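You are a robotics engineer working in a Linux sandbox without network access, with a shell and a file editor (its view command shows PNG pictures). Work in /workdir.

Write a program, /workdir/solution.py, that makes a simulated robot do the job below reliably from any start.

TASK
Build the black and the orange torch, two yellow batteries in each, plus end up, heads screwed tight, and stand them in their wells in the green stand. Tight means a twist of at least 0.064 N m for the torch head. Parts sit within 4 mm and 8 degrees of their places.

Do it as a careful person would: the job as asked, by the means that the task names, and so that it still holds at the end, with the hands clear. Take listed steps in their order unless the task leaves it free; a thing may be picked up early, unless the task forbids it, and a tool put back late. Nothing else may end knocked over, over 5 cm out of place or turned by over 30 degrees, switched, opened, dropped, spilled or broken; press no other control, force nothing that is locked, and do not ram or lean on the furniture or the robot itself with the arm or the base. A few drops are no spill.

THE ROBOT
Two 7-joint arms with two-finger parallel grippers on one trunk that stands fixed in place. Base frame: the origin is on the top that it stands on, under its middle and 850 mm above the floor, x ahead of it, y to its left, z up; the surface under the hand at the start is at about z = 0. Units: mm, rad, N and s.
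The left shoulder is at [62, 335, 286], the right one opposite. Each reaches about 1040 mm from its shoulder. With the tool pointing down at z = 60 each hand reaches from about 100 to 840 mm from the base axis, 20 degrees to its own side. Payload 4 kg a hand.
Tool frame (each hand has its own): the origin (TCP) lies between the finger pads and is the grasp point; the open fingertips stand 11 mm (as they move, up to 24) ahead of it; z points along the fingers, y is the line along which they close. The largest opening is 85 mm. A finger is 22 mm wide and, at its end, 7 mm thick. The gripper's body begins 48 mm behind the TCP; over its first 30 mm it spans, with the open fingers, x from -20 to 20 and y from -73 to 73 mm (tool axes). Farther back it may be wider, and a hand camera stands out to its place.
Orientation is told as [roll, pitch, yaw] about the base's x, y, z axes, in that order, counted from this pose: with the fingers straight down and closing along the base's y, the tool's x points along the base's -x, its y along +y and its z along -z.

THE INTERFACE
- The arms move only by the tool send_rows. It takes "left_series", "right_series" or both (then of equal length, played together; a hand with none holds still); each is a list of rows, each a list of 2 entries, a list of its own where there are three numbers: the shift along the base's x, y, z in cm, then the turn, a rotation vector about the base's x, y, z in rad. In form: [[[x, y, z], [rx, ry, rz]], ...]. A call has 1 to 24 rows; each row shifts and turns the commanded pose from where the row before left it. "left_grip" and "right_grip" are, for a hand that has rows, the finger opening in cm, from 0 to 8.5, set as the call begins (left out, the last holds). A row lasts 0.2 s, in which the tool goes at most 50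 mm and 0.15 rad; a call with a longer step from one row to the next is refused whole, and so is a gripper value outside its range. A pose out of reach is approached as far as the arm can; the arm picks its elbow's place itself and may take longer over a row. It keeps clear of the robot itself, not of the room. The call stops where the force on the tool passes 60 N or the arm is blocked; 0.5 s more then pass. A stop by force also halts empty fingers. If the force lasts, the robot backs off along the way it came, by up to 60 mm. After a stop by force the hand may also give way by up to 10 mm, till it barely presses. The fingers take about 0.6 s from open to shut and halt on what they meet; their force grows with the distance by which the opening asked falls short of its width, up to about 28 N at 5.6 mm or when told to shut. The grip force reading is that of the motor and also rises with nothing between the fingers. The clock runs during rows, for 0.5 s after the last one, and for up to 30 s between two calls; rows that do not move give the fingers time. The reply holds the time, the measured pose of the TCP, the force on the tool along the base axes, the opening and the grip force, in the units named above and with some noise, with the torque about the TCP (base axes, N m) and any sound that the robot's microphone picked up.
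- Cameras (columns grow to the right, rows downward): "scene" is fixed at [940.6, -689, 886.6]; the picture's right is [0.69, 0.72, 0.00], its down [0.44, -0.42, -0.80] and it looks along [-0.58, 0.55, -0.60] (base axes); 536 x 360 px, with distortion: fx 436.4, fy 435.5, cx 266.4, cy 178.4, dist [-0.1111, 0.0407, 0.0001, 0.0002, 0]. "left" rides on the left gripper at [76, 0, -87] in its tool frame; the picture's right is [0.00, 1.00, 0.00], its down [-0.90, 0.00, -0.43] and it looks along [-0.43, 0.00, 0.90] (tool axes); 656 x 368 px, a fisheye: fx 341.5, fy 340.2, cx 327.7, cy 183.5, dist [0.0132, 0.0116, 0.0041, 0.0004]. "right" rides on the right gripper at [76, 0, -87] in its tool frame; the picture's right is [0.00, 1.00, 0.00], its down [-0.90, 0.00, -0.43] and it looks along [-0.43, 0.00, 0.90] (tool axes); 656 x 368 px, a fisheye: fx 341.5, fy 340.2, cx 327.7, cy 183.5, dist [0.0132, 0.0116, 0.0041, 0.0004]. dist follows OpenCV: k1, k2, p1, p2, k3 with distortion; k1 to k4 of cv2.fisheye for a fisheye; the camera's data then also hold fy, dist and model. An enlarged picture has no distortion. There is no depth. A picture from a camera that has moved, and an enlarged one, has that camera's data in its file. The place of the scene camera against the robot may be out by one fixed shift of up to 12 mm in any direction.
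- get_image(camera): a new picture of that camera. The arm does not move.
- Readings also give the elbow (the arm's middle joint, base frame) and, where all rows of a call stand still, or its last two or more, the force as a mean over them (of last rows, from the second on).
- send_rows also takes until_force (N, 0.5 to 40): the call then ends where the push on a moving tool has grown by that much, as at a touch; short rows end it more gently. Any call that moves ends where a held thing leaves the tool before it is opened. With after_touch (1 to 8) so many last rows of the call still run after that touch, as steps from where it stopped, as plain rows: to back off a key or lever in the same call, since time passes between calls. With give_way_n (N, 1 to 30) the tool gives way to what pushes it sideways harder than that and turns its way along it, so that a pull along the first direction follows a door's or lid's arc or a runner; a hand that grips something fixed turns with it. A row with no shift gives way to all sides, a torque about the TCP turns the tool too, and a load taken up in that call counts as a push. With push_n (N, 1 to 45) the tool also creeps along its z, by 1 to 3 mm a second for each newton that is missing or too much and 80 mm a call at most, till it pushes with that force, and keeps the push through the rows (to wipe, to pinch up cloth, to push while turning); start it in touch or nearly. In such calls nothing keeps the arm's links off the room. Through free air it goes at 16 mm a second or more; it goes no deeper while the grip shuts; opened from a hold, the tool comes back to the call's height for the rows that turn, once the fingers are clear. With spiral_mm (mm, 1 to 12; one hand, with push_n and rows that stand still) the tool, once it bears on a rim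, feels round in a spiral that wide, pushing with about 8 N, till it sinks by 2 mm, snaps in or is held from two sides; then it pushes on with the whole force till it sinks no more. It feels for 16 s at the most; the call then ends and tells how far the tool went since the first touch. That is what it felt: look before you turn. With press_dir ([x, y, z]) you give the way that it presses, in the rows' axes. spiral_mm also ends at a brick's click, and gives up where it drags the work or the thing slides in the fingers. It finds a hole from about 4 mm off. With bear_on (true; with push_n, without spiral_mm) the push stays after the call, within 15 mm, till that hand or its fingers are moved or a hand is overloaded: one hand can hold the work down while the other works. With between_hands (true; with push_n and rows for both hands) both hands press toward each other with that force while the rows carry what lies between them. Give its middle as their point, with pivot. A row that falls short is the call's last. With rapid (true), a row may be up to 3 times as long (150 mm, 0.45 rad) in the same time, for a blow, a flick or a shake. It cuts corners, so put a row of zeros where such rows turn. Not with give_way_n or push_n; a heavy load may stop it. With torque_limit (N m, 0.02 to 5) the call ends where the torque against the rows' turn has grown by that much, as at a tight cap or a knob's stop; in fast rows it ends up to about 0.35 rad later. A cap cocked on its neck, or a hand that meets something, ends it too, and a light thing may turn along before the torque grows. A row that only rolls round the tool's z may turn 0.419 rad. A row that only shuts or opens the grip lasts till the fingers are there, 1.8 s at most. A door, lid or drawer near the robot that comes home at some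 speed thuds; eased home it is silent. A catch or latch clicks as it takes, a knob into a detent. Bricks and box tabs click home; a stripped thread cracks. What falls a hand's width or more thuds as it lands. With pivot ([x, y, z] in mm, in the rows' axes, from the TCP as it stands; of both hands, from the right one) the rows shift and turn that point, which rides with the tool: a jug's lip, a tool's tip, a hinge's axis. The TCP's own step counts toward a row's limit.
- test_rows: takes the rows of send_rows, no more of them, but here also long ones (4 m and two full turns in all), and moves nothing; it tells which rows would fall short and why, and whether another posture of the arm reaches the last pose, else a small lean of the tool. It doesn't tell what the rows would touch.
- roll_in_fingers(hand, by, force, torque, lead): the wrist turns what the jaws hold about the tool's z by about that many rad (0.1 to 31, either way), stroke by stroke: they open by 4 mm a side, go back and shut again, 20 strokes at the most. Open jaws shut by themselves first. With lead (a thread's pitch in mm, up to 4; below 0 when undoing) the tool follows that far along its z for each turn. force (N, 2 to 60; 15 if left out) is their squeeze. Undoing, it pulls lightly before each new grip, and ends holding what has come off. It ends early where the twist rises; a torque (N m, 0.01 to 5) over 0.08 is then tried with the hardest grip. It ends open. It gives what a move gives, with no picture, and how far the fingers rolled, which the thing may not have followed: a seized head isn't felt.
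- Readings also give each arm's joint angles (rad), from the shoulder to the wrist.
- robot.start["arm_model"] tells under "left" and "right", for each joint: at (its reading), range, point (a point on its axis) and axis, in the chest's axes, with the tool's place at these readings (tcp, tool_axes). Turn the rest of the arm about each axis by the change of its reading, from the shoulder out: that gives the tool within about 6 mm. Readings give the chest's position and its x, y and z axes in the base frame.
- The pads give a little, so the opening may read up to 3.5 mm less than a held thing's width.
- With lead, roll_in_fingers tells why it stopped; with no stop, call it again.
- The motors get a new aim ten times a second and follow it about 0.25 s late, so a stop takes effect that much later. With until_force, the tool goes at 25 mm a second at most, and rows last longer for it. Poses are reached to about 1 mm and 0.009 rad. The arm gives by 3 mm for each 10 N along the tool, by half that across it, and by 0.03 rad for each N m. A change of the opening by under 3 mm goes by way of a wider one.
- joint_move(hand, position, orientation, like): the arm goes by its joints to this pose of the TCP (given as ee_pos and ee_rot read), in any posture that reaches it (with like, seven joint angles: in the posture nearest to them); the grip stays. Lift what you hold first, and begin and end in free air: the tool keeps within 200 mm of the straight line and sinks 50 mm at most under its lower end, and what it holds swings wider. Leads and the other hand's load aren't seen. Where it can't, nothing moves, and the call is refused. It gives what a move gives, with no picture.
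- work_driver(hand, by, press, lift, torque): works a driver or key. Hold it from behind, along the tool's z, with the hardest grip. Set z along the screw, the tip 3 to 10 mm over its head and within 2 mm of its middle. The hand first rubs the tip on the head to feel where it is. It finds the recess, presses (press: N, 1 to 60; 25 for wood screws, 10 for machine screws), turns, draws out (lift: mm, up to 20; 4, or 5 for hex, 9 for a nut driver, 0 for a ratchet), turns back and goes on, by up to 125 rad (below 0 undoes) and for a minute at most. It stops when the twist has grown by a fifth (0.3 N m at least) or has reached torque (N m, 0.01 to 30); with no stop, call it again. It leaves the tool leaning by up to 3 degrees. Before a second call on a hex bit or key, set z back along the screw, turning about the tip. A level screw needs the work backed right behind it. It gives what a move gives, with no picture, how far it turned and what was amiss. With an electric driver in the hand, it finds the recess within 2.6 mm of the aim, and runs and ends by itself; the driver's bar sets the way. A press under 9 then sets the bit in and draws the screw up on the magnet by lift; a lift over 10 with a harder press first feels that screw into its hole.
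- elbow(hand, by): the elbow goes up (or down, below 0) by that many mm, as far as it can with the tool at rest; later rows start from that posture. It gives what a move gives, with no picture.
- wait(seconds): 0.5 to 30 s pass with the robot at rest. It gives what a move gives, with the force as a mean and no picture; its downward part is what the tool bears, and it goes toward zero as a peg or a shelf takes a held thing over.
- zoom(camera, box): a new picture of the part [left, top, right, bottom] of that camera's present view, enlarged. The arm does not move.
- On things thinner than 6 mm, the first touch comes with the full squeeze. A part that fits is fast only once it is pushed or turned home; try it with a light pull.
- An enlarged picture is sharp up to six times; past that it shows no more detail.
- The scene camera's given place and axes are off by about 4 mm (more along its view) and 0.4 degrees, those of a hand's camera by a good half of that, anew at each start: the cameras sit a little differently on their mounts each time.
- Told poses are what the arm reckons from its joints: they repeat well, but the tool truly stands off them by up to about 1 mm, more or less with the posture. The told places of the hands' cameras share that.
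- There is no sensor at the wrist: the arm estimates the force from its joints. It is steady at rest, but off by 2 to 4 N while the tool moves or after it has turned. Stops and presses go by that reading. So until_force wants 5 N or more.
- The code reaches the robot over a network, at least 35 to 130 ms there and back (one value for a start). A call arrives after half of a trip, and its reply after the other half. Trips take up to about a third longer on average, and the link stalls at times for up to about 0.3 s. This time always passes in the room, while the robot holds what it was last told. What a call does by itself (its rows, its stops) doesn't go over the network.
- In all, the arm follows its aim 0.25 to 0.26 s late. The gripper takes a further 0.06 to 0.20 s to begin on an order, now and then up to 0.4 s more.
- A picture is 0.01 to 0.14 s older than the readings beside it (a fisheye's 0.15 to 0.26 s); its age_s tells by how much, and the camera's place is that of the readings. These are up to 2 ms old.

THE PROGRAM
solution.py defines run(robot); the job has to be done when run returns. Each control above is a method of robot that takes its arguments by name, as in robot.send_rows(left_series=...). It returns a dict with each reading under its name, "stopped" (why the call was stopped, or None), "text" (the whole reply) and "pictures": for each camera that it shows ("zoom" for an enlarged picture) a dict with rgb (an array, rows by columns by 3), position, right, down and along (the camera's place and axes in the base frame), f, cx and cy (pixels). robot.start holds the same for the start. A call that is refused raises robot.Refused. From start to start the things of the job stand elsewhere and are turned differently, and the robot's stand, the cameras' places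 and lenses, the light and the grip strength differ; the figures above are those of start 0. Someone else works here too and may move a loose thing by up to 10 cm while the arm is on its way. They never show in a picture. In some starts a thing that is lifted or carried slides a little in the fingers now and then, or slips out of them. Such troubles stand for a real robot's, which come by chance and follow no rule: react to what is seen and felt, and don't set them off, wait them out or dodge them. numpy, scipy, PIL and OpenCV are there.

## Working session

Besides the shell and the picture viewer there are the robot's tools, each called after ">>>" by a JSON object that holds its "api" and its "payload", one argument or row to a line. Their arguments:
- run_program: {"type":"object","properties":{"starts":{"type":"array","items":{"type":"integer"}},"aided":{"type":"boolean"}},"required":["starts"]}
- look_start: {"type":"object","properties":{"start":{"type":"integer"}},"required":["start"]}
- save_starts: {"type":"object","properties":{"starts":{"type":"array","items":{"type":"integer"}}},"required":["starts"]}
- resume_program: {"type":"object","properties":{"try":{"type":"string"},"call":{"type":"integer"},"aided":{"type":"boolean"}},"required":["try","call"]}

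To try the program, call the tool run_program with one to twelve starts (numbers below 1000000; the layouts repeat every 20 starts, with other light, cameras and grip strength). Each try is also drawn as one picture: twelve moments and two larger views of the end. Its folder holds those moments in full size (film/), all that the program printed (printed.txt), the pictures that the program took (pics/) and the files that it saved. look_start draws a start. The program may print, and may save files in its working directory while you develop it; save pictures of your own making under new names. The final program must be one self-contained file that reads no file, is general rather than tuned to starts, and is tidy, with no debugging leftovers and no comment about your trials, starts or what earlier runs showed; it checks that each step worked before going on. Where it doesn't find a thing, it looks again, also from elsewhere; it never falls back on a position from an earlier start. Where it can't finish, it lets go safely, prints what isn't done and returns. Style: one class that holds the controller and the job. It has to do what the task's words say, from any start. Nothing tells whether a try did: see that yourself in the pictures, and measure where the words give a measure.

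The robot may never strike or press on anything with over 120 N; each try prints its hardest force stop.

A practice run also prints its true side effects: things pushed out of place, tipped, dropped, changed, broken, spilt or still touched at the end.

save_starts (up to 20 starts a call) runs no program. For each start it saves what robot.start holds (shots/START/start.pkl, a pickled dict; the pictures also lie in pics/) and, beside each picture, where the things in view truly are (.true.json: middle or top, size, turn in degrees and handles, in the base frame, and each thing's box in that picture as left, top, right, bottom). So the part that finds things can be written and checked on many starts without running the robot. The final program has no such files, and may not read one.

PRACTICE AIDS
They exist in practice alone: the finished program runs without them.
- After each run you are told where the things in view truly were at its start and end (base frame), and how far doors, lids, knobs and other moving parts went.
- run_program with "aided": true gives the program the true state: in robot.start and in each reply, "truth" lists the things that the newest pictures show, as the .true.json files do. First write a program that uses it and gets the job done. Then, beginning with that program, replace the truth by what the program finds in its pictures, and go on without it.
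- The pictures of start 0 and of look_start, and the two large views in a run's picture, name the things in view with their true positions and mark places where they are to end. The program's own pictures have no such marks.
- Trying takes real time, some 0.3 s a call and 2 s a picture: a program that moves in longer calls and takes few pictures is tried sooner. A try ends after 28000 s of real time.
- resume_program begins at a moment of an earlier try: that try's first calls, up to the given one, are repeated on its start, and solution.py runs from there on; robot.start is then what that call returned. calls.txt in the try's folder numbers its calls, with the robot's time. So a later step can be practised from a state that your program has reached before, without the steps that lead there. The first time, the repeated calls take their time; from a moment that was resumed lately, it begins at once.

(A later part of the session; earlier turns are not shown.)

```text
truly, parts that move: black torch switch slides from 0 (shut) to 7 (open) mm: -0 at the start, -0 to 0.1 on the way, -0 at the end; blue torch switch slides from 0 (shut) to 7 (open) mm: 0 at the start, 0 to 0 on the way, 0 at the end; sprung fixture plate slides from 0 (shut) to 4 (open) mm: -0 at the start, -0 to 0.3 on the way, -0 at the end; limit switch roller lever turns from 0 (shut) to 9 (open) degrees: -0 at the start, -0 to 0.2 on the way, -0 at the end; orange torch switch slides from 0 (shut) to 7 (open) mm: 0 at the start, 0 to 0 on the way, -0 at the end; red torch switch slides from 0 (shut) to 7 (open) mm: 0 at the start, 0 to 0 on the way, 0 at the end; tester contact slider slides from 0 (shut) to 30 (open) mm: 30 at the start, 30 to 30 on the way, 30 at the end; battery test button slides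 from 0 (shut) to 3 (open) mm: -0 at the start, -0 to -0 on the way, -0 at the end
Both torches are built and stand in their wells.

start 147: the program ran to its end; ended at 530 s after 311 calls; force stops 0; side effects: none; picture: runs/031_start147/film.png
truly, at the start (base frame, mm): torch barrel middle [388.0, 170.0, 162.0], turned -81.0 degrees; long life battery middle [311.0, -90.0, 25.0], turned 112.0 degrees; long life battery middle [320.0, -242.0, 25.0], turned -50.0 degrees; torch barrel middle [132.0, -226.0, 61.0], turned 130.0 degrees; long life battery middle [145.0, -113.0, 25.0], turned -26.0 degrees; long life battery middle [262.0, 66.0, 25.0], turned 155.0 degrees; torch head middle [373.0, 77.0, 51.0], turned -90.0 degrees; torch head middle [263.0, -176.0, 15.0], turned -89.0 degrees; black torch switch middle [370.0, 165.0, 181.0], slid to -0.0 (shut 0.0, open 7.0); optical fibre middle [422.0, 174.0, 97.0]; optical fibre middle [359.0, 209.0, 106.0]; sprung fixture plate middle [374.0, 145.0, 57.0], slid to -0.0 (shut 0.0, open 4.0); optical fibre middle [399.0, -52.0, 60.0]; banana plug middle [498.0, 59.0, 6.0], turned -62.0 degrees; black test lead middle [635.0, 6.0, 8.0]; limit switch roller lever middle [343.0, 15.0, 26.0], turned to -0.0 degrees (shut 0.0, open 9.0)
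truly, at the end (base frame, mm): torch barrel middle [445.0, -283.0, 67.0], turned -134.0 degrees; long life battery middle [445.0, -285.0, 97.0], turned 82.0 degrees; long life battery middle [445.0, -368.0, 97.0], turned -74.0 degrees; torch barrel middle [445.0, -368.0, 67.0], turned -150.0 degrees; long life battery middle [445.0, -369.0, 47.0], turned -81.0 degrees; long life battery middle [445.0, -285.0, 47.0], turned 123.0 degrees; torch head middle [446.0, -284.0, 133.0], turned -85.0 degrees; torch head middle [445.0, -368.0, 133.0], turned -100.0 degrees; tester contact slider middle [280.0, -577.0, 40.0], slid to 30.0 (shut 0.0, open 30.0); battery test button middle [242.0, -570.0, 26.0], slid to -0.0 (shut 0.0, open 3.0); battery tester middle [267.0, -535.0, 24.0], turned -90.0 degrees; acrylic post middle [145.0, 514.0, 39.0], turned -90.0 degrees; blackened torch bulb middle [415.0, -550.0, 19.0], turned -90.0 degrees; torch head middle [550.0, -538.0, 135.0], turned -87.0 degrees; acrylic post middle [145.0, 466.0, 39.0], turned -90.0 degrees; torch bulb middle [415.0, -510.0, 19.0], turned -90.0 degrees
truly, parts that move: black torch switch slides from 0 (shut) to 7 (open) mm: -0 at the start, -0 to 0.1 on the way, -0 at the end; sprung fixture plate slides from 0 (shut) to 4 (open) mm: -0 at the start, -0 to 0.1 on the way, -0 at the end; limit switch roller lever turns from 0 (shut) to 9 (open) degrees: -0 at the start, -0 to -0 on the way, -0 at the end; orange torch switch slides from 0 (shut) to 7 (open) mm: 0 at the start, 0 to 0 on the way, -0 at the end; blue torch switch slides from 0 (shut) to 7 (open) mm: 0 at the start, 0 to 0 on the way, 0 at the end; red torch switch slides from 0 (shut) to 7 (open) mm: 0 at the start, 0 to 0 on the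 way, 0 at the end; tester contact slider slides from 0 (shut) to 30 (open) mm: 30 at the start, 30 to 30 on the way, 30 at the end; battery test button slides from 0 (shut) to 3 (open) mm: -0 at the start, -0 to -0 on the way, -0 at the end
Both torches are built and stand in their wells.

start 148: the program ran to its end; ended at 581 s after 310 calls; force stops 0; side effects: none; picture: runs/031_start148/film.png
truly, at the start (base frame, mm): torch barrel middle [338.0, 270.0, 162.0], turned -81.0 degrees; long life battery middle [474.0, 6.0, 25.0], turned -96.0 degrees; long life battery middle [207.0, 262.0, 25.0], turned 89.0 degrees; torch barrel middle [74.0, -69.0, 61.0], turned 121.0 degrees; long life battery middle [186.0, 198.0, 25.0], turned -39.0 degrees; long life battery middle [150.0, 45.0, 25.0], turned -2.0 degrees; torch head middle [323.0, 177.0, 51.0], turned -90.0 degrees; torch head middle [153.0, -151.0, 15.0], turned -87.0 degrees; inspection lamp switch middle [475.0, -98.0, 441.0], turned to -18.0 degrees (shut -18.0, open 18.0); black torch switch middle [320.0, 265.0, 181.0], slid to -0.0 (shut 0.0, open 7.0); optical fibre middle [350.0, 48.0, 60.0]; optical fibre middle [309.0, 309.0, 106.0]; optical fibre middle [372.0, 274.0, 97.0]; torch bulb middle [565.0, -43.0, 40.0], turned 160.0 degrees; banana plug middle [448.0, 159.0, 6.0], turned -62.0 degrees; black test lead middle [586.0, 106.0, 8.0]
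truly, at the end (base frame, mm): torch barrel middle [395.0, -184.0, 67.0], turned -150.0 degrees; long life battery middle [397.0, -267.0, 47.0], turned -52.0 degrees; long life battery middle [395.0, -185.0, 47.0], turned -22.0 degrees; torch barrel middle [395.0, -267.0, 67.0], turned -45.0 degrees; long life battery middle [394.0, -185.0, 97.0], turned -110.0 degrees; long life battery middle [397.0, -267.0, 97.0], turned 56.0 degrees; torch head middle [395.0, -184.0, 133.0], turned 170.0 degrees; torch head middle [396.0, -266.0, 133.0], turned 5.0 degrees; tester contact slider middle [230.0, -477.0, 40.0], slid to 30.0 (shut 0.0, open 30.0); torch head middle [500.0, -438.0, 135.0], turned -87.0 degrees; battery test button middle [192.0, -470.0, 26.0], slid to -0.0 (shut 0.0, open 3.0); blackened torch bulb middle [365.0, -450.0, 19.0], turned -90.0 degrees; acrylic post middle [95.0, 566.0, 39.0], turned -90.0 degrees; acrylic post middle [95.0, 614.0, 39.0], turned -90.0 degrees; green torch switch middle [481.0, -439.0, 87.0], slid to 0.0 (shut 0.0, open 7.0); battery tester middle [217.0, -435.0, 24.0], turned -90.0 degrees
truly, parts that move: inspection lamp switch turns from -18 (shut) to 18 (open) degrees: -18 at the start, -18 to -18 on the way, -18 at the end; black torch switch slides from 0 (shut) to 7 (open) mm: -0 at the start, -0 to -0 on the way, -0 at the end; sprung fixture plate slides from 0 (shut) to 4 (open) mm: -0 at the start, -0 to 0.3 on the way, -0 at the end; limit switch roller lever turns from 0 (shut) to 9 (open) degrees: -0 at the start, -0 to 0.1 on the way, -0 at the end; orange torch switch slides from 0 (shut) to 7 (open) mm: 0 at the start, 0 to 0 on the way, -0 at the end; blue torch switch slides from 0 (shut) to 7 (open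) mm: 0 at the start, 0 to 0 on the way, 0 at the end; red torch switch slides from 0 (shut) to 7 (open) mm: 0 at the start, 0 to 0 on the way, 0 at the end; tester contact slider slides from 0 (shut) to 30 (open) mm: 30 at the start, 30 to 30 on the way, 30 at the end
Both torches are built and stand in their wells.

start 149: the program ran to its end; ended at 536 s after 315 calls; force stops 0; side effects: none; picture: runs/031_start149/film.png
truly, at the start (base frame, mm): torch barrel middle [338.0, 371.0, 162.0], turned -81.0 degrees; long life battery middle [67.0, 159.0, 25.0], turned -150.0 degrees; long life battery middle [267.0, -40.0, 25.0], turned -173.0 degrees; torch barrel middle [-40.0, 97.0, 61.0], turned 127.0 degrees; long life battery middle [265.0, 47.0, 25.0], turned 135.0 degrees; long life battery middle [213.0, 207.0, 25.0], turned 134.0 degrees; torch head middle [323.0, 277.0, 51.0], turned -90.0 degrees; torch head middle [146.0, -41.0, 15.0], turned -52.0 degrees; black torch switch middle [320.0, 365.0, 181.0], slid to -0.0 (shut 0.0, open 7.0); optical fibre middle [372.0, 374.0, 97.0]; optical fibre middle [308.0, 409.0, 106.0]; sprung fixture plate middle [324.0, 345.0, 57.0], slid to -0.0 (shut 0.0, open 4.0); optical fibre middle [350.0, 148.0, 60.0]; limit switch roller lever middle [293.0, 216.0, 26.0], turned to -0.0 degrees (shut 0.0, open 9.0); torch head middle [500.0, -208.0, 135.0], turned -82.0 degrees; banana plug middle [448.0, 259.0, 6.0], turned -62.0 degrees
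truly, at the end (base frame, mm): torch barrel middle [395.0, -83.0, 67.0], turned 164.0 degrees; long life battery middle [395.0, -167.0, 47.0], turned -110.0 degrees; long life battery middle [395.0, -167.0, 97.0], turned -175.0 degrees; torch barrel middle [395.0, -166.0, 67.0], turned -135.0 degrees; long life battery middle [394.0, -84.0, 97.0], turned 59.0 degrees; long life battery middle [394.0, -84.0, 47.0], turned 43.0 degrees; torch head middle [395.0, -84.0, 133.0], turned 140.0 degrees; torch head middle [396.0, -166.0, 133.0], turned -32.0 degrees; optical fibre middle [308.0, 409.0, 106.0]; tester contact slider middle [230.0, -377.0, 40.0], slid to 30.0 (shut 0.0, open 30.0); acrylic post middle [95.0, 666.0, 39.0], turned -90.0 degrees; sprung fixture plate middle [324.0, 345.0, 57.0], slid to -0.0 (shut 0.0, open 4.0); acrylic post middle [95.0, 714.0, 39.0], turned -90.0 degrees; battery test button middle [192.0, -370.0, 26.0], slid to -0.0 (shut 0.0, open 3.0); torch head middle [500.0, -338.0, 135.0], turned -87.0 degrees; post holder middle [95.0, 690.0, 10.0], turned -90.0 degrees
truly, parts that move: black torch switch slides from 0 (shut) to 7 (open) mm: -0 at the start, -0 to -0 on the way, -0 at the end; sprung fixture plate slides from 0 (shut) to 4 (open) mm: -0 at the start, -0 to 0.1 on the way, -0 at the end; limit switch roller lever turns from 0 (shut) to 9 (open) degrees: -0 at the start, -0 to -0 on the way, -0 at the end; blue torch switch slides from 0 (shut) to 7 (open) mm: 0 at the start, 0 to 0 on the way, 0 at the end; red torch switch slides from 0 (shut) to 7 (open) mm: 0 at the start, 0 to 0 on the way, 0 at the end; green torch switch slides from 0 (shut) to 7 (open) mm: 0 at the start, 0 to 0 on the way, 0 at the end;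 tester contact slider slides from 0 (shut) to 30 (open) mm: 30 at the start, 30 to 30 on the way, 30 at the end; battery test button slides from 0 (shut) to 3 (open) mm: -0 at the start, -0 to -0 on the way, -0 at the end
Both torches are built and stand in their wells.

start 150: the program ran to its end; ended at 572 s after 335 calls; force stops 0; side effects: none; picture: runs/031_start150/film.png
truly, at the start (base frame, mm): torch barrel middle [388.0, 320.0, 162.0], turned -81.0 degrees; long life battery middle [45.0, 73.0, 25.0], turned 19.0 degrees; long life battery middle [90.0, -32.0, 25.0], turned 17.0 degrees; torch barrel middle [202.0, 95.0, 61.0], turned 53.0 degrees; long life battery middle [103.0, -84.0, 25.0], turned -177.0 degrees; long life battery middle [363.0, -27.0, 25.0], turned -121.0 degrees; torch head middle [373.0, 227.0, 51.0], turned -90.0 degrees; torch head middle [276.0, -99.0, 15.0], turned -50.0 degrees; black torch switch middle [370.0, 315.0, 181.0], slid to -0.0 (shut 0.0, open 7.0); torch head middle [550.0, -258.0, 135.0], turned -82.0 degrees; blue torch switch middle [531.0, -260.0, 87.0], slid to 0.0 (shut 0.0, open 7.0); torch head middle [550.0, -323.0, 135.0], turned -102.0 degrees; torch middle [549.0, -258.0, 69.0], turned -82.0 degrees; optical fibre middle [359.0, 359.0, 106.0]; optical fibre middle [422.0, 324.0, 97.0]; alkaline battery middle [347.0, -196.0, 29.0], turned -40.0 degrees
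truly, at the end (base frame, mm): torch barrel middle [445.0, -133.0, 67.0], turned -150.0 degrees; torch barrel middle [444.0, -217.0, 67.0], turned -45.0 degrees; long life battery middle [445.0, -217.0, 97.0], turned -84.0 degrees; torch head middle [446.0, -134.0, 133.0], turned -158.0 degrees; torch head middle [444.0, -216.0, 133.0], turned 30.0 degrees; acrylic post middle [145.0, 616.0, 39.0], turned -90.0 degrees; tester contact slider middle [280.0, -427.0, 40.0], slid to 30.0 (shut 0.0, open 30.0); optical fibre middle [359.0, 359.0, 106.0]; battery test button middle [242.0, -420.0, 26.0], slid to -0.0 (shut 0.0, open 3.0); battery tester middle [267.0, -385.0, 24.0], turned -90.0 degrees; optical fibre middle [422.0, 324.0, 97.0]; blackened torch bulb middle [415.0, -400.0, 19.0], turned -90.0 degrees; torch head middle [550.0, -388.0, 135.0], turned -87.0 degrees; bulb rack middle [415.0, -380.0, 8.0], turned -90.0 degrees; green torch switch middle [531.0, -389.0, 87.0], slid to 0.0 (shut 0.0, open 7.0); torch bulb middle [415.0, -360.0, 19.0], turned -90.0 degrees
truly, parts that move: black torch switch slides from 0 (shut) to 7 (open) mm: -0 at the start, -0 to -0 on the way, -0 at the end; blue torch switch slides from 0 (shut) to 7 (open) mm: 0 at the start, 0 to 0 on the way, 0 at the end; orange torch switch slides from 0 (shut) to 7 (open) mm: 0 at the start, 0 to 0 on the way, -0 at the end; red torch switch slides from 0 (shut) to 7 (open) mm: 0 at the start, 0 to 0 on the way, 0 at the end; sprung fixture plate slides from 0 (shut) to 4 (open) mm: -0 at the start, -0 to 0.4 on the way, -0 at the end; tester contact slider slides from 0 (shut) to 30 (open) mm: 30 at the start, 30 to 30 on the way, 30 at the end; green torch switch slides from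 0 (shut) to 7 (open) mm: 0 at the start, 0 to 0 on the way, 0 at the end; battery test button slides from 0 (shut) to 3 (open) mm: -0 at the start, -0 to -0 on the way, -0 at the end
the left hand missed the yellow battery
the yellow battery is not where it was
Both torches are built and stand in their wells.

start 151: the program ran to its end; ended at 559 s after 340 calls; force stops 0; side effects: none; picture: runs/031_start151/film.png
truly, at the start (base frame, mm): torch barrel middle [338.0, 270.0, 162.0], turned -81.0 degrees; long life battery middle [326.0, -116.0, 25.0], turned 35.0 degrees; long life battery middle [83.0, -102.0, 25.0], turned -178.0 degrees; torch barrel middle [205.0, 28.0, 61.0], turned 143.0 degrees; long life battery middle [210.0, 198.0, 25.0], turned -113.0 degrees; long life battery middle [208.0, 114.0, 25.0], turned 5.0 degrees; torch head middle [323.0, 177.0, 51.0], turned -90.0 degrees; torch head middle [214.0, -84.0, 15.0], turned -60.0 degrees; inspection lamp switch middle [475.0, -98.0, 441.0], turned to -18.0 degrees (shut -18.0, open 18.0); black torch switch middle [320.0, 265.0, 181.0], slid to -0.0 (shut 0.0, open 7.0); optical fibre middle [372.0, 274.0, 97.0]; optical fibre middle [309.0, 309.0, 106.0]; sprung fixture plate middle [324.0, 245.0, 57.0], slid to -0.0 (shut 0.0, open 4.0); optical fibre middle [350.0, 48.0, 60.0]; banana plug middle [448.0, 159.0, 6.0], turned -62.0 degrees; limit switch roller lever middle [293.0, 115.0, 26.0], turned to -0.0 degrees (shut 0.0, open 9.0)
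truly, at the end (base frame, mm): torch barrel middle [395.0, -183.0, 67.0], turned -105.0 degrees; long life battery middle [395.0, -269.0, 47.0], turned 46.0 degrees; long life battery middle [396.0, -269.0, 97.0], turned -179.0 degrees; torch barrel middle [395.0, -268.0, 67.0], turned -136.0 degrees; long life battery middle [396.0, -184.0, 47.0], turned -118.0 degrees; long life battery middle [396.0, -184.0, 97.0], turned 6.0 degrees; torch head middle [396.0, -183.0, 133.0], turned -145.0 degrees; torch head middle [396.0, -268.0, 133.0], turned -68.0 degrees; tester contact slider middle [230.0, -477.0, 40.0], slid to 30.0 (shut 0.0, open 30.0); torch head middle [500.0, -438.0, 135.0], turned -87.0 degrees; battery test button middle [192.0, -470.0, 26.0], slid to -0.0 (shut 0.0, open 3.0); blackened torch bulb middle [365.0, -450.0, 19.0], turned -90.0 degrees; acrylic post middle [95.0, 566.0, 39.0], turned -90.0 degrees; acrylic post middle [95.0, 614.0, 39.0], turned -90.0 degrees; green torch switch middle [481.0, -439.0, 87.0], slid to 0.0 (shut 0.0, open 7.0); battery tester middle [217.0, -435.0, 24.0], turned -90.0 degrees
truly, parts that move: inspection lamp switch turns from -18 (shut) to 18 (open) degrees: -18 at the start, -18 to -18 on the way, -18 at the end; black torch switch slides from 0 (shut) to 7 (open) mm: -0 at the start, -0 to -0 on the way, -0 at the end; sprung fixture plate slides from 0 (shut) to 4 (open) mm: -0 at the start, -0 to 0.3 on the way, -0 at the end; limit switch roller lever turns from 0 (shut) to 9 (open) degrees: -0 at the start, -0 to -0 on the way, -0 at the end; orange torch switch slides from 0 (shut) to 7 (open) mm: 0 at the start, 0 to 0 on the way, -0 at the end; blue torch switch slides from 0 (shut) to 7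 (open) mm: 0 at the start, 0 to 0 on the way, 0 at the end; red torch switch slides from 0 (shut) to 7 (open) mm: 0 at the start, 0 to 0 on the way, 0 at the end; tester contact slider slides from 0 (shut) to 30 (open) mm: 30 at the start, 30 to 30 on the way, 30 at the end
the yellow battery slipped from the right hand
Both torches are built and stand in their wells.
```

View /workdir/runs/031_start150/film.png

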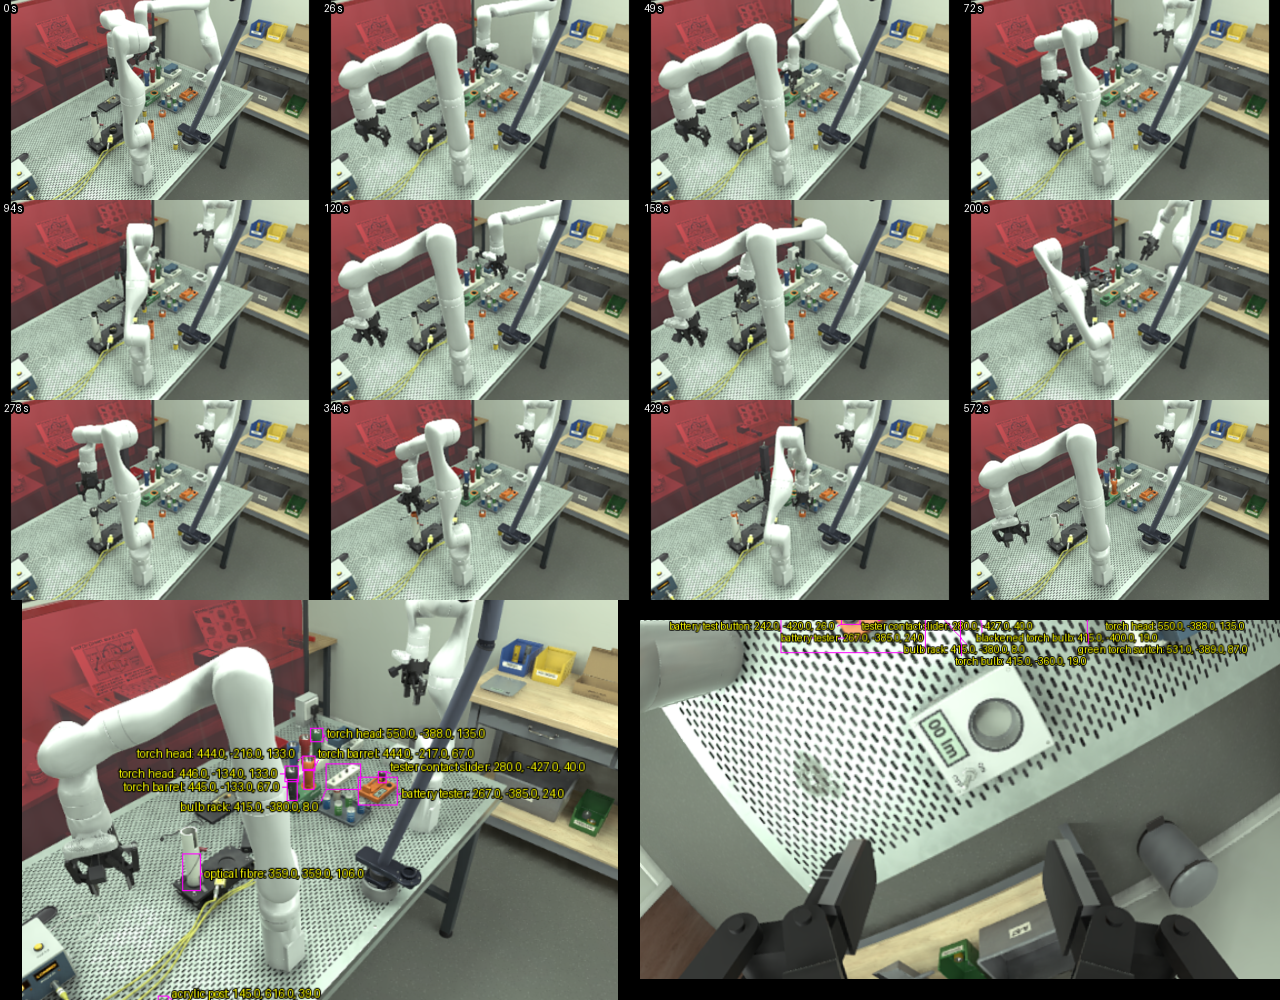

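```bash
cd /workdir && for s in 142 150 151; do echo "== $s"; ls runs/031_start$s; ls runs/031_start$s/pics | grep -c png; cat runs/031_start$s/printed.txt; done; sed -n 1,400p runs/031_start151/calls.txt | cut -c1-150 | awk 'NR<=5'; for s in $(seq 140 151); do echo $s $(grep -c roll_in_fingers runs/031_start$s/calls.txt); done
```

```text
== 142
calls.txt
film
film.png
pics
printed.txt
solution.py
75
the left hand missed the yellow battery
the yellow battery is not where it was
Both torches are built and stand in their wells.
== 150
calls.txt
film
film.png
pics
printed.txt
solution.py
78
the left hand missed the yellow battery
the yellow battery is not where it was
Both torches are built and stand in their wells.
== 151
calls.txt
film
film.png
pics
printed.txt
solution.py
79
the yellow battery slipped from the right hand
Both torches are built and stand in their wells.
1 1.4 s send_rows
2 2.5 s send_rows
3 2.6 s get_image
4 2.7 s zoom
5 2.9 s get_image
140 4
141 4
142 4
143 4
144 4
145 4
146 4
147 4
148 4
149 4
150 4
151 4
```

```bash
cd /workdir && sed -n 1440,1960p final.py
```

```text
    # Handling

    @staticmethod
    def off_floor(part, positions, axes, width):
        """The positions, raised as needed to keep the fingers off what a part rests on."""
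        lowest = positions[:, 2] + fingertip(width) * axes[:, 2, 2] - np.abs(axes[:, 2, :2]) @ [11, width / 2 + 12]
        return positions + np.outer(np.maximum(part.floor + 2.5 - lowest, 0), UP)

    def side_grasps(self, part, tilts):
        """Grasps all round a part near its top: positions, axes, ways out, tilts against its axis, and the width.

        With a tilt above zero the camera sees the part more from the side.
        """
        tilt, toward = np.repeat(tilts, 24)[:, None], np.tile(around(part.axis, 24), (len(tilts), 1))
        cos, sin = np.cos(tilt), np.sin(tilt)
        axes = frame(-part.axis * cos - toward * sin, toward * cos - part.axis * sin)
        fair = (axes[:, 2, 2] < -0.4) & (np.abs(axes[:, 2, 1]) < 0.28)
        axes, tilt, width = axes[fair], tilt[fair], 2 * part.radius
        positions = part.top - (FINGER_REACH - fingertip(width) * np.cos(tilt) - 11 * np.abs(np.sin(tilt))) * part.axis
        ways_out = 0 * positions + (part.axis if part.sunk else UP)
        return self.off_floor(part, positions, axes, width), axes, ways_out, tilt[:, 0], width

    def end_grasps(self, part):
        """Such grasps by the two ends of a lying part, with their tilts about its axis."""
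        tilt = np.radians(np.tile(np.arange(-60, 61, 15), 2))
        ways_out = turn(np.outer(tilt, part.axis)) @ across(UP, part.axis)
        axes = frame(-ways_out, np.cross(np.outer(np.repeat([-1, 1], len(tilt) // 2), part.axis), ways_out))
        positions = part.middle + (fingertip(part.length) - 8) * ways_out
        return self.off_floor(part, positions, axes, part.length), axes, ways_out, tilt, part.length

    @staticmethod
    def takings(hold):
        """The axes, in the frame of the tool that holds a part, with which the other hand can take it by its top."""
        axes, holder = frame(-hold.axis, around(hold.axis, 4)), hand_spheres(hold.widths[0])
        tops = np.tile(hold.top, (4, 1))
        gaps = [sphere_gaps(placed(hand_spheres(2 * hold.radius + play), tops + back * hold.axis, axes), holder)
                for play, back in ((0, 0), (22, 0), (22, 30))]
        return axes[(np.min(gaps, axis=0) > 2) & (not hold.by_ends)]

    def clear_grasps(self, part, hands, tilts):
        """All grasps for which there is room, each with a cost and its tilt, the cheapest first.

        For a fallen part, those that graze the margin round its neighbours come last.
        """
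        kinds = [self.side_grasps(part, tilts), self.side_grasps(part.reversed, tilts)]
        if part.lying and part.length > 100:
            shortened = replace(part.reversed, top=part.foot + 30 * part.axis)
            kinds.append(self.side_grasps(shortened, np.radians([-90, 90])))
        elif part.lying:
            kinds.append(self.end_grasps(part))
        options = []
        for hand in hands:
            for kind, (positions, axes, ways_out, tilt, width) in enumerate(kinds):
                costs = np.minimum(np.abs(tilt) * 4, 5) + self.effort(hand, positions, axes)
                costs += 15 * np.abs(axes[:, 2, 1]) * part.lying + 3 * ((tilt < -0.4) | (tilt > 1.1)) * (kind == 0)
                for vain in part.vain_axes:
                    costs += 5 * (np.abs(axes[:, :, 1] @ vain[:, 1]) > 0.9)
                    costs += 5 * (np.sum(axes * vain, axis=(1, 2)) > 2.75)
                for play in (20.0, 11.0, 6.0):
                    gaps = [self.room(hand, positions + rise * ways_out, axes, width + play, [part])
                            for rise in (0, 15, max(70, part.sunk + 35))]
                    total = costs + 40 / play + np.maximum(20 - np.minimum(gaps[1], gaps[2] - 10), 0) / 4
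                    least = np.min(gaps, axis=0)
                    total += np.clip(4 - gaps[0], 0, 4) * (not part.lying)
                    total += (least <= 0.5) * (40 - 4 * np.clip(least, -5, 1))
                    for i in np.flatnonzero(least > (-3.5 if part.lying else 0.5)):
                        grasp = Grasp(hand, positions[i], axes[i], ways_out[i], width + play, kind == 0)
                        options.append((total[i], abs(tilt[i]), grasp))
        return sorted(options, key=lambda option: option[0])

    def plan_grasp(self, part, seat, hands=HANDS, tilts=np.radians(np.arange(-90, 91, 15))):
        """The best grasp: if it may be, one by the top with which the hand can take the part straight to the seat.

        Next come those from which it is stood up anew or passes to the other hand, last those that only move it.
        """
        axial = replace(part, top=np.zeros(3), axis=-UP, key=None)
        onward = {hand: self.seat_poses(OTHER[hand], axial, seat)[2].min() if seat else np.inf for hand in hands}
        least, best = np.inf, None
        for cost, tilt, grasp in self.clear_grasps(part, hands, tilts):
            if cost > least:
                break
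            hold = part.gripped(grasp.position, grasp.axes)
            if not grasp.direct:
                cost += 4 + min(onward[grasp.hand], 8) if len(self.takings(hold)) else 25
            elif seat:
                further = self.seat_poses(grasp.hand, hold, seat)[2].min()
                grasp.direct = bool(np.isfinite(further))
                cost += further if grasp.direct else 8 if tilt < 1.1 or part.length > 100 else 25
            if cost < least:
                least, best = cost, grasp
        if best is None:
            raise Trouble(f'no hand can grip the {part}')
        return best

    def seat_poses(self, hand, hold, seat):
        """Tool poses that bring the held part's foot to the mouth of a seat, and their costs (inf: it can't be)."""
        keys = around(seat.axis, 24) if seat.key is None or hold.key is None else seat.key[None]
        positions, axes = hold.tool_poses(seat.top + hold.length * seat.axis, seat.axis, keys)
        opening = 2 * hold.radius + 16
        things = [part for part in self.parts if part.top is not None and norm(part.top - seat.top) < 10]
        gaps = [self.room(hand, positions - depth * seat.axis, axes, opening, things)
                for depth in (seat.depth - (14 if seat.outline else 3), -40)]
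        costs = self.strain(hand, positions + 40 * seat.axis, axes) + np.maximum(30 - gaps[1], 0) / 10
        return positions, axes, np.where(np.min(gaps, axis=0) > 6, costs, np.inf)

    def approach(self, part, seat, **limits):
        """Sets the open fingers of a fitting hand about a part. Returns the grasp."""
        if part.top is None:
            self.search([part])
        if part.lying:
            self.examine_end(part)
        try:
            grasp = self.plan_grasp(part, seat, **limits)
        except Trouble:
            if not part.sunk:
                part.missed.append(part.middle)
                part.lose()
            raise
        hand = grasp.hand
        self.park(OTHER[hand])
        self.grip(hand, grasp.opening)
        try:
            self.hover(hand, grasp.position + 70 * grasp.way_out, grasp.axes, part.outline, part.top, part.axis)
            self.examine(hand, part)
            self.park(OTHER[hand])
            grasp = self.plan_grasp(part, seat, hands=[hand], **limits)
            above = grasp.position + (2 * part.radius + 8 if part.lying else FINGER_REACH + 9) * grasp.way_out
            self.grip(hand, grasp.opening)
            self.go(hand, above, grasp.axes)
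            self.settle(hand, above, grasp.axes, grasp.way_out)
            stopped = all(self.line(hand, grasp.position, grasp.axes, step=4, until_force=7) for _ in range(2))
            if stopped and norm(self.position(hand) - grasp.position) > 3:
                self.move(hand, above + 20 * grasp.way_out)
                raise Trouble(f'the {hand} hand met something beside the {part}')
        except Trouble:
            part.vain_axes += [grasp.axes] * (part.top is not None)
            raise
        return grasp

    def take(self, hand, part, pose):
        """Shuts the fingers on a part at this pose. Returns whether they hold it."""
        opening = self.opening(hand)
        self.grip(hand, 0)
        hold = pose.gripped(self.position(hand), self.axes(hand))
        if not hold.widths[0] - 6 < self.opening(hand) < hold.widths[1] + 3:
            self.grip(hand, opening)
            return False
        if not hold.by_ends:
            hold.top, hold.axis = hold.top * [1, 0, 1], unit(hold.axis * [1, 0, 1])
        self.held[hand], self.hold[hand] = part, hold
        return True

    def pick(self, part, seat):
        grasp = self.approach(part, seat)
        hand, self.taken_by[grasp.hand] = grasp.hand, grasp
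        held = self.take(hand, part, part)
        self.shift(hand, (part.sunk + 35) * grasp.way_out, step=12)
        if not held:
            raise Trouble(f'the {hand} hand missed the {part}')
        if part.lying and not self.hold[hand].by_ends:
            self.gauge(hand)

    def meeting(self, giver):
        """Poses of both hands at which the part that one holds can pass to the other."""
        taker, hold = OTHER[giver], self.hold[giver]
        tops = np.array([[x, y, z] for x in (260.0, 320, 380) for y in (-70, 0, 70) for z in (190, 260, 330)])
        directions = unit([[x, SIDE[taker], z] for x in (-0.6, -0.3, 0, 0.3, 0.6) for z in (-0.5, 0, 0.5)])
        poses = [(*hold.tool_poses(top, axis, around(axis, 12)), np.tile(top, (12, 1)), np.tile(axis, (12, 1)))
                 for top in tops for axis in directions]
        takings = self.takings(hold)
        positions, axes, tops, directions = (np.concatenate(column * len(takings)) for column in zip(*poses))
        taking = axes @ np.repeat(takings, len(axes) // len(takings), axis=0)
        stops = [(giver, positions, axes), (giver, positions - 80 * axes[:, :, 2], axes), (taker, tops, taking),
                 (taker, tops + 90 * directions, taking)]
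        ease = np.min([np.minimum(self.reach_margin(*stop), 100 * (ROLL_LIMIT - np.abs(self.roll(*stop))))
                       for stop in stops], axis=0)
        best = np.argsort(tops[:, 2] / 30 + 6 * angle(axes[:, :, 2], -UP) - np.minimum(ease, 35))[:200]
        gaps = np.min([self.room(hand, p[best], a[best], 65) for hand, p, a in stops], axis=0)
        if gaps.max() < 15:
            raise Trouble('the hands cannot meet')
        index = best[np.argmax(gaps >= min(30, gaps.max()))]
        return positions[index], axes[index], taking[index]

    def hand_over(self, giver):
        """Passes a part that is held by its foot to the other hand, which takes it by its top."""
        taker, part = OTHER[giver], self.held[giver]
        position, axes, taking = self.meeting(giver)
        self.park(taker)
        self.go(giver, position, axes)
        self.grip(taker, 2 * part.radius + 22)
        pose = self.load(giver)
        self.go(taker, pose.top + 170 * pose.axis, taking)
        try:
            self.move(taker, pose.top + 65 * pose.axis, taking)
            self.check_hold(giver)
            fingers = placed(hand_spheres(self.opening(giver)), self.position(giver), self.axes(giver))
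            view = dict(self.close_up(taker, pose.top, pose.radius + 22), cover=fingers)
            plane = square_to(pose.axis)
            top = match(view, pose.outline, [(pose.top, pose.axis, grid(*(16 * plane), step=1.2))], 1.2)[1]
            found = fit([view], pose.outline, top, pose.axis, np.vstack([20 * plane, 3 * pose.axis]), 0.06 * plane,
                        reaches=(2.5, 1.5, 0.8, 0.5))
            if found.share < 0.45:
                raise Trouble(f'the {part} does not show in the {giver} hand')
            pose.top, pose.axis = found.top, found.axis
            pose.key = find_tab(view, pose) if part.kind == 'barrel' else None
            self.hold[giver] = pose.gripped(self.position(giver), self.axes(giver))
            taking = frame(-pose.axis, taking[:, 0])
            goal = pose.top - (FINGER_REACH - fingertip(2 * part.radius)) * pose.axis
            if self.clearance(taker, goal + np.outer([0, 32], pose.axis), taking, self.opening(taker)).min() < 12:
                raise Trouble(f'the {taker} arm has no room to take the {part}')
            self.settle(taker, goal + 32 * pose.axis, taking, pose.axis)
            self.line(taker, goal, taking, step=4, until_force=7)
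            self.check_hold(giver)
            if norm(self.position(taker) - goal) > 4 or not self.take(taker, part, pose):
                raise Trouble(f'the {taker} hand missed the {part}')
        except Trouble:
            self.shift(taker, -110 * self.axes(taker)[:, 2])
            raise
        self.taken_by.pop(taker, None)
        self.release(giver, 22)
        self.shift(giver, -80 * self.axes(giver)[:, 2])
        self.park(giver)

    def depth(self, hand, seat):
        """How deep the foot of the held part is in a seat."""
        return (seat.top - self.load(hand).foot) @ seat.axis

    def lower(self, hand, seat, depth):
        """Lowers the held part gently along a seat's axis, until it is that deep or bears. Returns how deep it is."""
        reached = [self.depth(hand, seat)] * 2
        while self.line(hand, self.position(hand) - (depth - reached[-1]) * seat.axis, step=2, until_force=5):
            reached.append(self.depth(hand, seat))
            if reached[-1] > seat.depth - 2 or reached[-1] < reached[-3 if reached[-1] > 20 else -2] + 1.5:
                break
        return self.depth(hand, seat)

    def feel_in(self, hand, seat):
        """Feels round on the rim of a seat, pushing lightly, until the held part sinks in."""
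        self.call('send_rows', **{hand + '_series': [STILL] * 3}, push_n=4, spiral_mm=4,
                  press_dir=(-seat.axis).tolist())
        self.check_hold(hand)

    def turn_in(self, hand, seat, goal):
        """Turns a barrel whose switch bears on the tube to and fro, to find the slot. Returns its depth."""
        position, axes, pivot = self.position(hand) + 2.5 * seat.axis, self.axes(hand), self.load(hand).top
        for by in (0.05, -0.05, 0.1, -0.1, 0.16, -0.16, 0.22, -0.22):
            rotation = turn(by * seat.axis)
            self.move(hand, pivot + rotation @ (position - pivot), rotation @ axes)
            if self.lower(hand, seat, goal) > SWITCH_LEVEL + 5:
                break
        return self.depth(hand, seat)

    def align(self, hand, seat, height):
        """Sets the held part in line with a seat, its foot that high over the mouth."""
        hold = self.hold[hand]
        axes = swing(self.load(hand).axis, seat.axis) @ self.axes(hand)
        if seat.key is not None:
            axes = turn(seat.axis * angle_about(seat.axis, axes @ hold.key, seat.key)) @ axes
        mouth = seat.top - axes @ hold.foot
        self.go(hand, mouth + 28 * seat.axis, axes)
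        self.settle(hand, mouth + height * seat.axis, axes, seat.axis)

    def insert(self, hand, seat):
        """Puts the held part into a seat and lets it go."""
        part = self.held[hand]
        self.park(OTHER[hand])
        positions, axes, costs = self.seat_poses(hand, self.hold[hand], seat)
        best = np.argmin(costs + self.effort(hand, positions, axes))
        self.hover(hand, positions[best] + 38 * seat.axis, axes[best], OUTLINES[seat.outline], seat.top, seat.axis)
        if not self.gauge(hand) or (seat.key is not None and self.hold[hand].key is None):
            raise Trouble(f'it does not show how the {part} sits in the hand')
        view = dict(self.close_up(hand, seat.top, 36), cover=self.load(hand).spheres())
        found = fit_standing(view, OUTLINES[seat.outline], seat.top, seat.axis, 3)
        if found.share > (0.4 if norm(found.top - seat.top) < 3 else 0.8):
            seat.top = found.top
        elif found.share < 0.4 and found.count > 60 and dot(unit(view['eye'] - seat.top), seat.axis) > 0.6:
            raise Trouble(f'the {seat.outline} is not where it was')
        self.align(hand, seat, 6)
        goal = seat.depth + 1.5 * seat.firm
        depth = self.lower(hand, seat, goal)
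        for _ in range(3):
            if seat.key is not None and abs(depth - SWITCH_LEVEL) < 5:
                depth = self.turn_in(hand, seat, goal)
            elif depth < seat.depth - (1 if seat.firm else 4):
                self.feel_in(hand, seat)
                depth = self.depth(hand, seat)
                if 3 < depth < seat.depth - 2:
                    depth = self.lower(hand, seat, goal)
        if depth < seat.depth - (2.8 if seat.firm else 8):
            self.shift(hand, (depth + 30) * seat.axis, step=12)
            raise Trouble(f'the {part} did not go into the {seat.outline}')
        self.release(hand)
        self.shift(hand, 45 * seat.axis, step=20)

    def free_spots(self, hand, seat, room):
        """The spots of the bench that have that much room round them, the handiest first."""
        spots = grid([240, 0, 0], [0, 330, 0], step=30) + [330, 30, 0]
        probes = np.column_stack([spots, np.zeros(len(spots))])[:, None]
        free = np.minimum(box_gaps(probes, np.vstack([self.boxes, MOUNTS])),
                          sphere_gaps(probes, np.concatenate(self.loose_spheres())))
        away = sum(norm(aside(spots - place, UP)) for place in [self.position(hand)] + ([seat.top] if seat else []))
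        order = np.argsort(away / 8 - np.minimum(free, room + 35))
        return spots[order[free[order] > room]]

    def set_down(self, hand, seat):
        """Stands the held part on a free spot of the bench from which a hand can take it straight to the seat."""
        part = self.held[hand]
        for spot in self.free_spots(hand, seat, 40)[:80]:
            place = Seat(None, spot, UP, 0.0, True)
            positions, axes, costs = self.seat_poses(hand, self.hold[hand], place)
            standing = Part(part.colour, part.kind, spot + part.length * UP)
            try:
                if np.isfinite(costs).any() and (not seat or self.plan_grasp(standing, seat).direct):
                    break
            except Trouble:
                continue
        else:
            raise Trouble(f'there is no room to stand the {part} up')
        self.park(OTHER[hand])
        self.go(hand, positions + 38 * UP, axes, costs + self.effort(hand, positions, axes))
        self.align(hand, place, 8 if self.gauge(hand) else 26)
        self.lower(hand, place, 4)
        standing = self.load(hand)
        part.top, part.axis, part.key, part.sunk = standing.foot * [1, 1, 0] + part.length * UP, UP, standing.key, 0.0
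        self.release(hand, 20)
        self.shift(hand, 45 * UP, step=20)

    def lay_down(self, hand, seat):
        """Puts the held part on a free spot of the bench, to rest there as it did where it was picked up."""
        part, grasp = self.held[hand], self.taken_by[hand]
        spots = self.free_spots(hand, seat, 20 + part.length / 2)[:10]
        middles = np.repeat(spots, 12, axis=0) + (part.middle[2] - part.floor) * UP
        turns = turn(np.outer(np.arange(len(middles)) * np.pi / 6, UP))
        positions, axes = middles + turns @ (grasp.position - part.middle), turns @ grasp.axes
        costs = self.effort(hand, positions, axes) + np.arange(len(middles)) / 100
        costs[self.room(hand, positions + 10 * UP, axes, grasp.opening) < 8] = np.inf
        self.park(OTHER[hand])
        best = self.go(hand, positions + 30 * UP, axes, costs)
        self.line(hand, positions[best] - UP, axes[best], step=2, until_force=5)
        part.top = middles[best] + turns[best] @ (part.top - part.middle)
        part.axis, part.key = turns[best] @ part.axis, None
        part.vain_axes.append(axes[best])
        self.release(hand, 14)
        self.shift(hand, 45 * UP, step=20)

    def put_down(self, hand, seat=None):
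        """Stands the held part on the bench or, if the hand can't, lays it down."""
        part = self.held[hand]
        try:
            if self.by_top(hand):
                return self.set_down(hand, seat)
        except Trouble as trouble:
            if not self.held[hand] or hand not in self.taken_by or part.sunk:
                raise
            print(trouble)
        self.lay_down(hand, seat)

    def can_insert(self, hand, seat):
        """Whether the hand can put what it holds into the seat; a barrel's switch has to show for that."""
        hold = self.hold[hand]
        top_shows = dot(unit(self.camera[hand]['eye'] - hold.top), hold.axis) >= 0.25
        blind = seat.key is not None and hold.key is None and not top_shows
        return self.by_top(hand) and not blind and np.isfinite(self.seat_poses(hand, hold, seat)[2]).any()

    def bring(self, part, seat, seated):
        """Takes a part to a seat, turning it over or regripping it as needed, until seated() sees it there."""
        tries, in_doubt = 0, False
        for _ in range(30):
            hand = self.holder(part)
            try:
                if hand is None and in_doubt:
                    in_doubt = False
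                    if seated():
                        return
                elif hand is None:
                    tries = 0
                    self.pick(part, seat)
                elif tries < 2 and self.can_insert(hand, seat):
                    tries, in_doubt = tries + 1, True
                    self.insert(hand, seat)
                elif tries < 2 and not self.by_top(hand) and len(self.takings(self.hold[hand])):
                    tries += 1
                    self.hand_over(hand)
                    tries = 0
                else:
                    in_doubt = False
                    self.put_down(hand, seat)
            except Missing:
                raise
            except Trouble as trouble:
                print(trouble)
        raise Trouble(f'the {part} could not be put into the {seat.outline}')

    # The job

    def survey(self):
        """Finds the furniture and the parts, and works out how the cameras sit."""
        self.find_stand()
        loose = [Part('yellow', 'battery') for _ in range(4)] + [Part('orange', 'barrel'), Part('orange', 'head')]
        barrel = Part('black', 'barrel', self.tube.top + PROUD * self.tube.axis, self.tube.axis, sunk=TUBE_DEPTH)
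        self.parts = loose + [barrel, Part('black', 'head', self.nest, -UP)]
        self.search(loose)
        error = self.calibrate('right', 'orange well', self.wells['orange'].top, UP)[0].top - self.wells['orange'].top
        for well in self.wells.values():
            well.top = well.top + error
        found, views = self.calibrate('left', 'black rim', barrel.top, barrel.axis)
        barrel.top, barrel.axis = found.top, found.axis
        tabs = [tab for tab in (find_tab(view, barrel) for view in views) if tab is not None]
        if not tabs:
            raise Trouble("the black barrel's switch is not to be seen")
        self.tube.top, self.tube.axis = found.top - PROUD * found.axis, found.axis
        self.tube.key = across(np.median(tabs, axis=0), found.axis)

    def part(self, colour, kind):
        return next(part for part in self.parts if (part.colour, part.kind) == (colour, kind))

    def mount_barrel(self, colour):
        barrel = self.part(colour, 'barrel')
        if not barrel.sunk:
            self.bring(barrel, self.tube, lambda: self.sits(barrel, self.tube, TUBE_DEPTH))

    def load_batteries(self, colour):
        """Loads the nearest two batteries. One that is lost or hemmed in is left till the others are used."""
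        barrel, count = self.part(colour, 'barrel'), 0
        while count < 2:
            batteries = [part for part in self.parts if part.kind == 'battery']
            battery = min(batteries, key=lambda part: np.inf if part.top is None else norm(part.top - barrel.top))

            def loaded():
                if self.count_batteries(barrel) == count + 1:
                    return True
                battery.lose(battery.near if battery.top is None else barrel.top)
                return False

            rim = Seat(colour + ' rim', barrel.top, barrel.axis, battery.length - FINGER_REACH - 3, False)
            try:
                self.bring(battery, rim, loaded)
            except Missing:
                if all(part.top is None for part in batteries):
                    raise
                battery.missed.clear()
            else:
                self.parts.remove(battery)
                count += 1

    def fit_head(self, colour):
        barrel, head = self.part(colour, 'barrel'), self.part(colour, 'head')
        rim = Seat(colour + ' rim', barrel.top, barrel.axis, 7.4, True)
        for _ in range(3):
            if not head.sunk:
                self.bring(head, rim, lambda: self.sits(head, rim, rim.depth))
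            try:
                self.screw(head, rim)
            except Trouble as trouble:
                print(trouble)
                continue
            self.parts.remove(barrel)
            head.kind, head.sunk = 'torch', TUBE_DEPTH
            head.top = rim.top + aside(head.top - rim.top, rim.axis) + 20 * rim.axis
            return
        raise Trouble(f'the {head} could not be screwed on')

    def screw(self, head, rim):
        """Turns the head until the twist rises after the thread's full turn, and tries that twist once more."""
        hand = self.approach(head, None, tilts=np.zeros(1)).hand
        self.grip(hand, 0)
        for _ in range(5 if self.opening(hand) > 2 * head.radius - 6 else 0):
            reply = self.call('roll_in_fingers', hand=hand, by=7.5, force=20, torque=TWIST, lead=2.6)
            rolled, rose = reply['fingers rolled'], 'twist' in str(reply['stopped'])
            head.turned += rolled
            if rose and head.turned > 4 and rolled < 0.3:
                self.shift(hand, 45 * head.axis, step=20)
                return
            if rose and head.turned <= 4:
                self.call('roll_in_fingers', hand=hand, by=-head.turned - 1, force=20, lead=-2.6)
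                head.turned = 0.0
            if head.turned == 0 or not rose:
                self.grip(hand, 0)
                self.feel_in(hand, rim)
        self.grip(hand, 2 * head.radius + 20)
        self.shift(hand, 45 * head.axis, step=20)
        raise Trouble(f'the {head} does not screw tight')

    def stand(self, colour):
        torch, well = self.part(colour, 'torch'), self.wells[colour]
        self.bring(torch, well, lambda: self.sits(torch, well, well.depth))

    def withdraw(self):
        """Sets down what a hand still holds, and takes both hands clear."""
        for hand in HANDS:
            try:
                if self.held[hand]:
                    self.put_down(hand)
            except Trouble as trouble:
                print(trouble)
        for hand in HANDS:
            try:
                self.park(hand)
            except Trouble as trouble:
                print(trouble)

    def work(self):
        steps = [('find the parts', self.survey, ())]
        for colour in ('black', 'orange'):
            steps += [(f'put the {colour} barrel in the tube', self.mount_barrel, (colour,)),
                      (f'load the {colour} barrel', self.load_batteries, (colour,)),
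                      (f'screw on the {colour} head', self.fit_head, (colour,)),
                      (f'stand the {colour} torch in its well', self.stand, (colour,))]
        try:
            while steps:
                steps[0][1](*steps[0][2])
                steps.pop(0)
            print('Both torches are built and stand in their wells.')
        except Trouble as trouble:
            print(f'Stopped: {trouble}. Not done: ' + '; '.join(step[0] for step in steps) + '.')
        self.withdraw()


def run(robot):
    TorchBuilder(robot).work()
```

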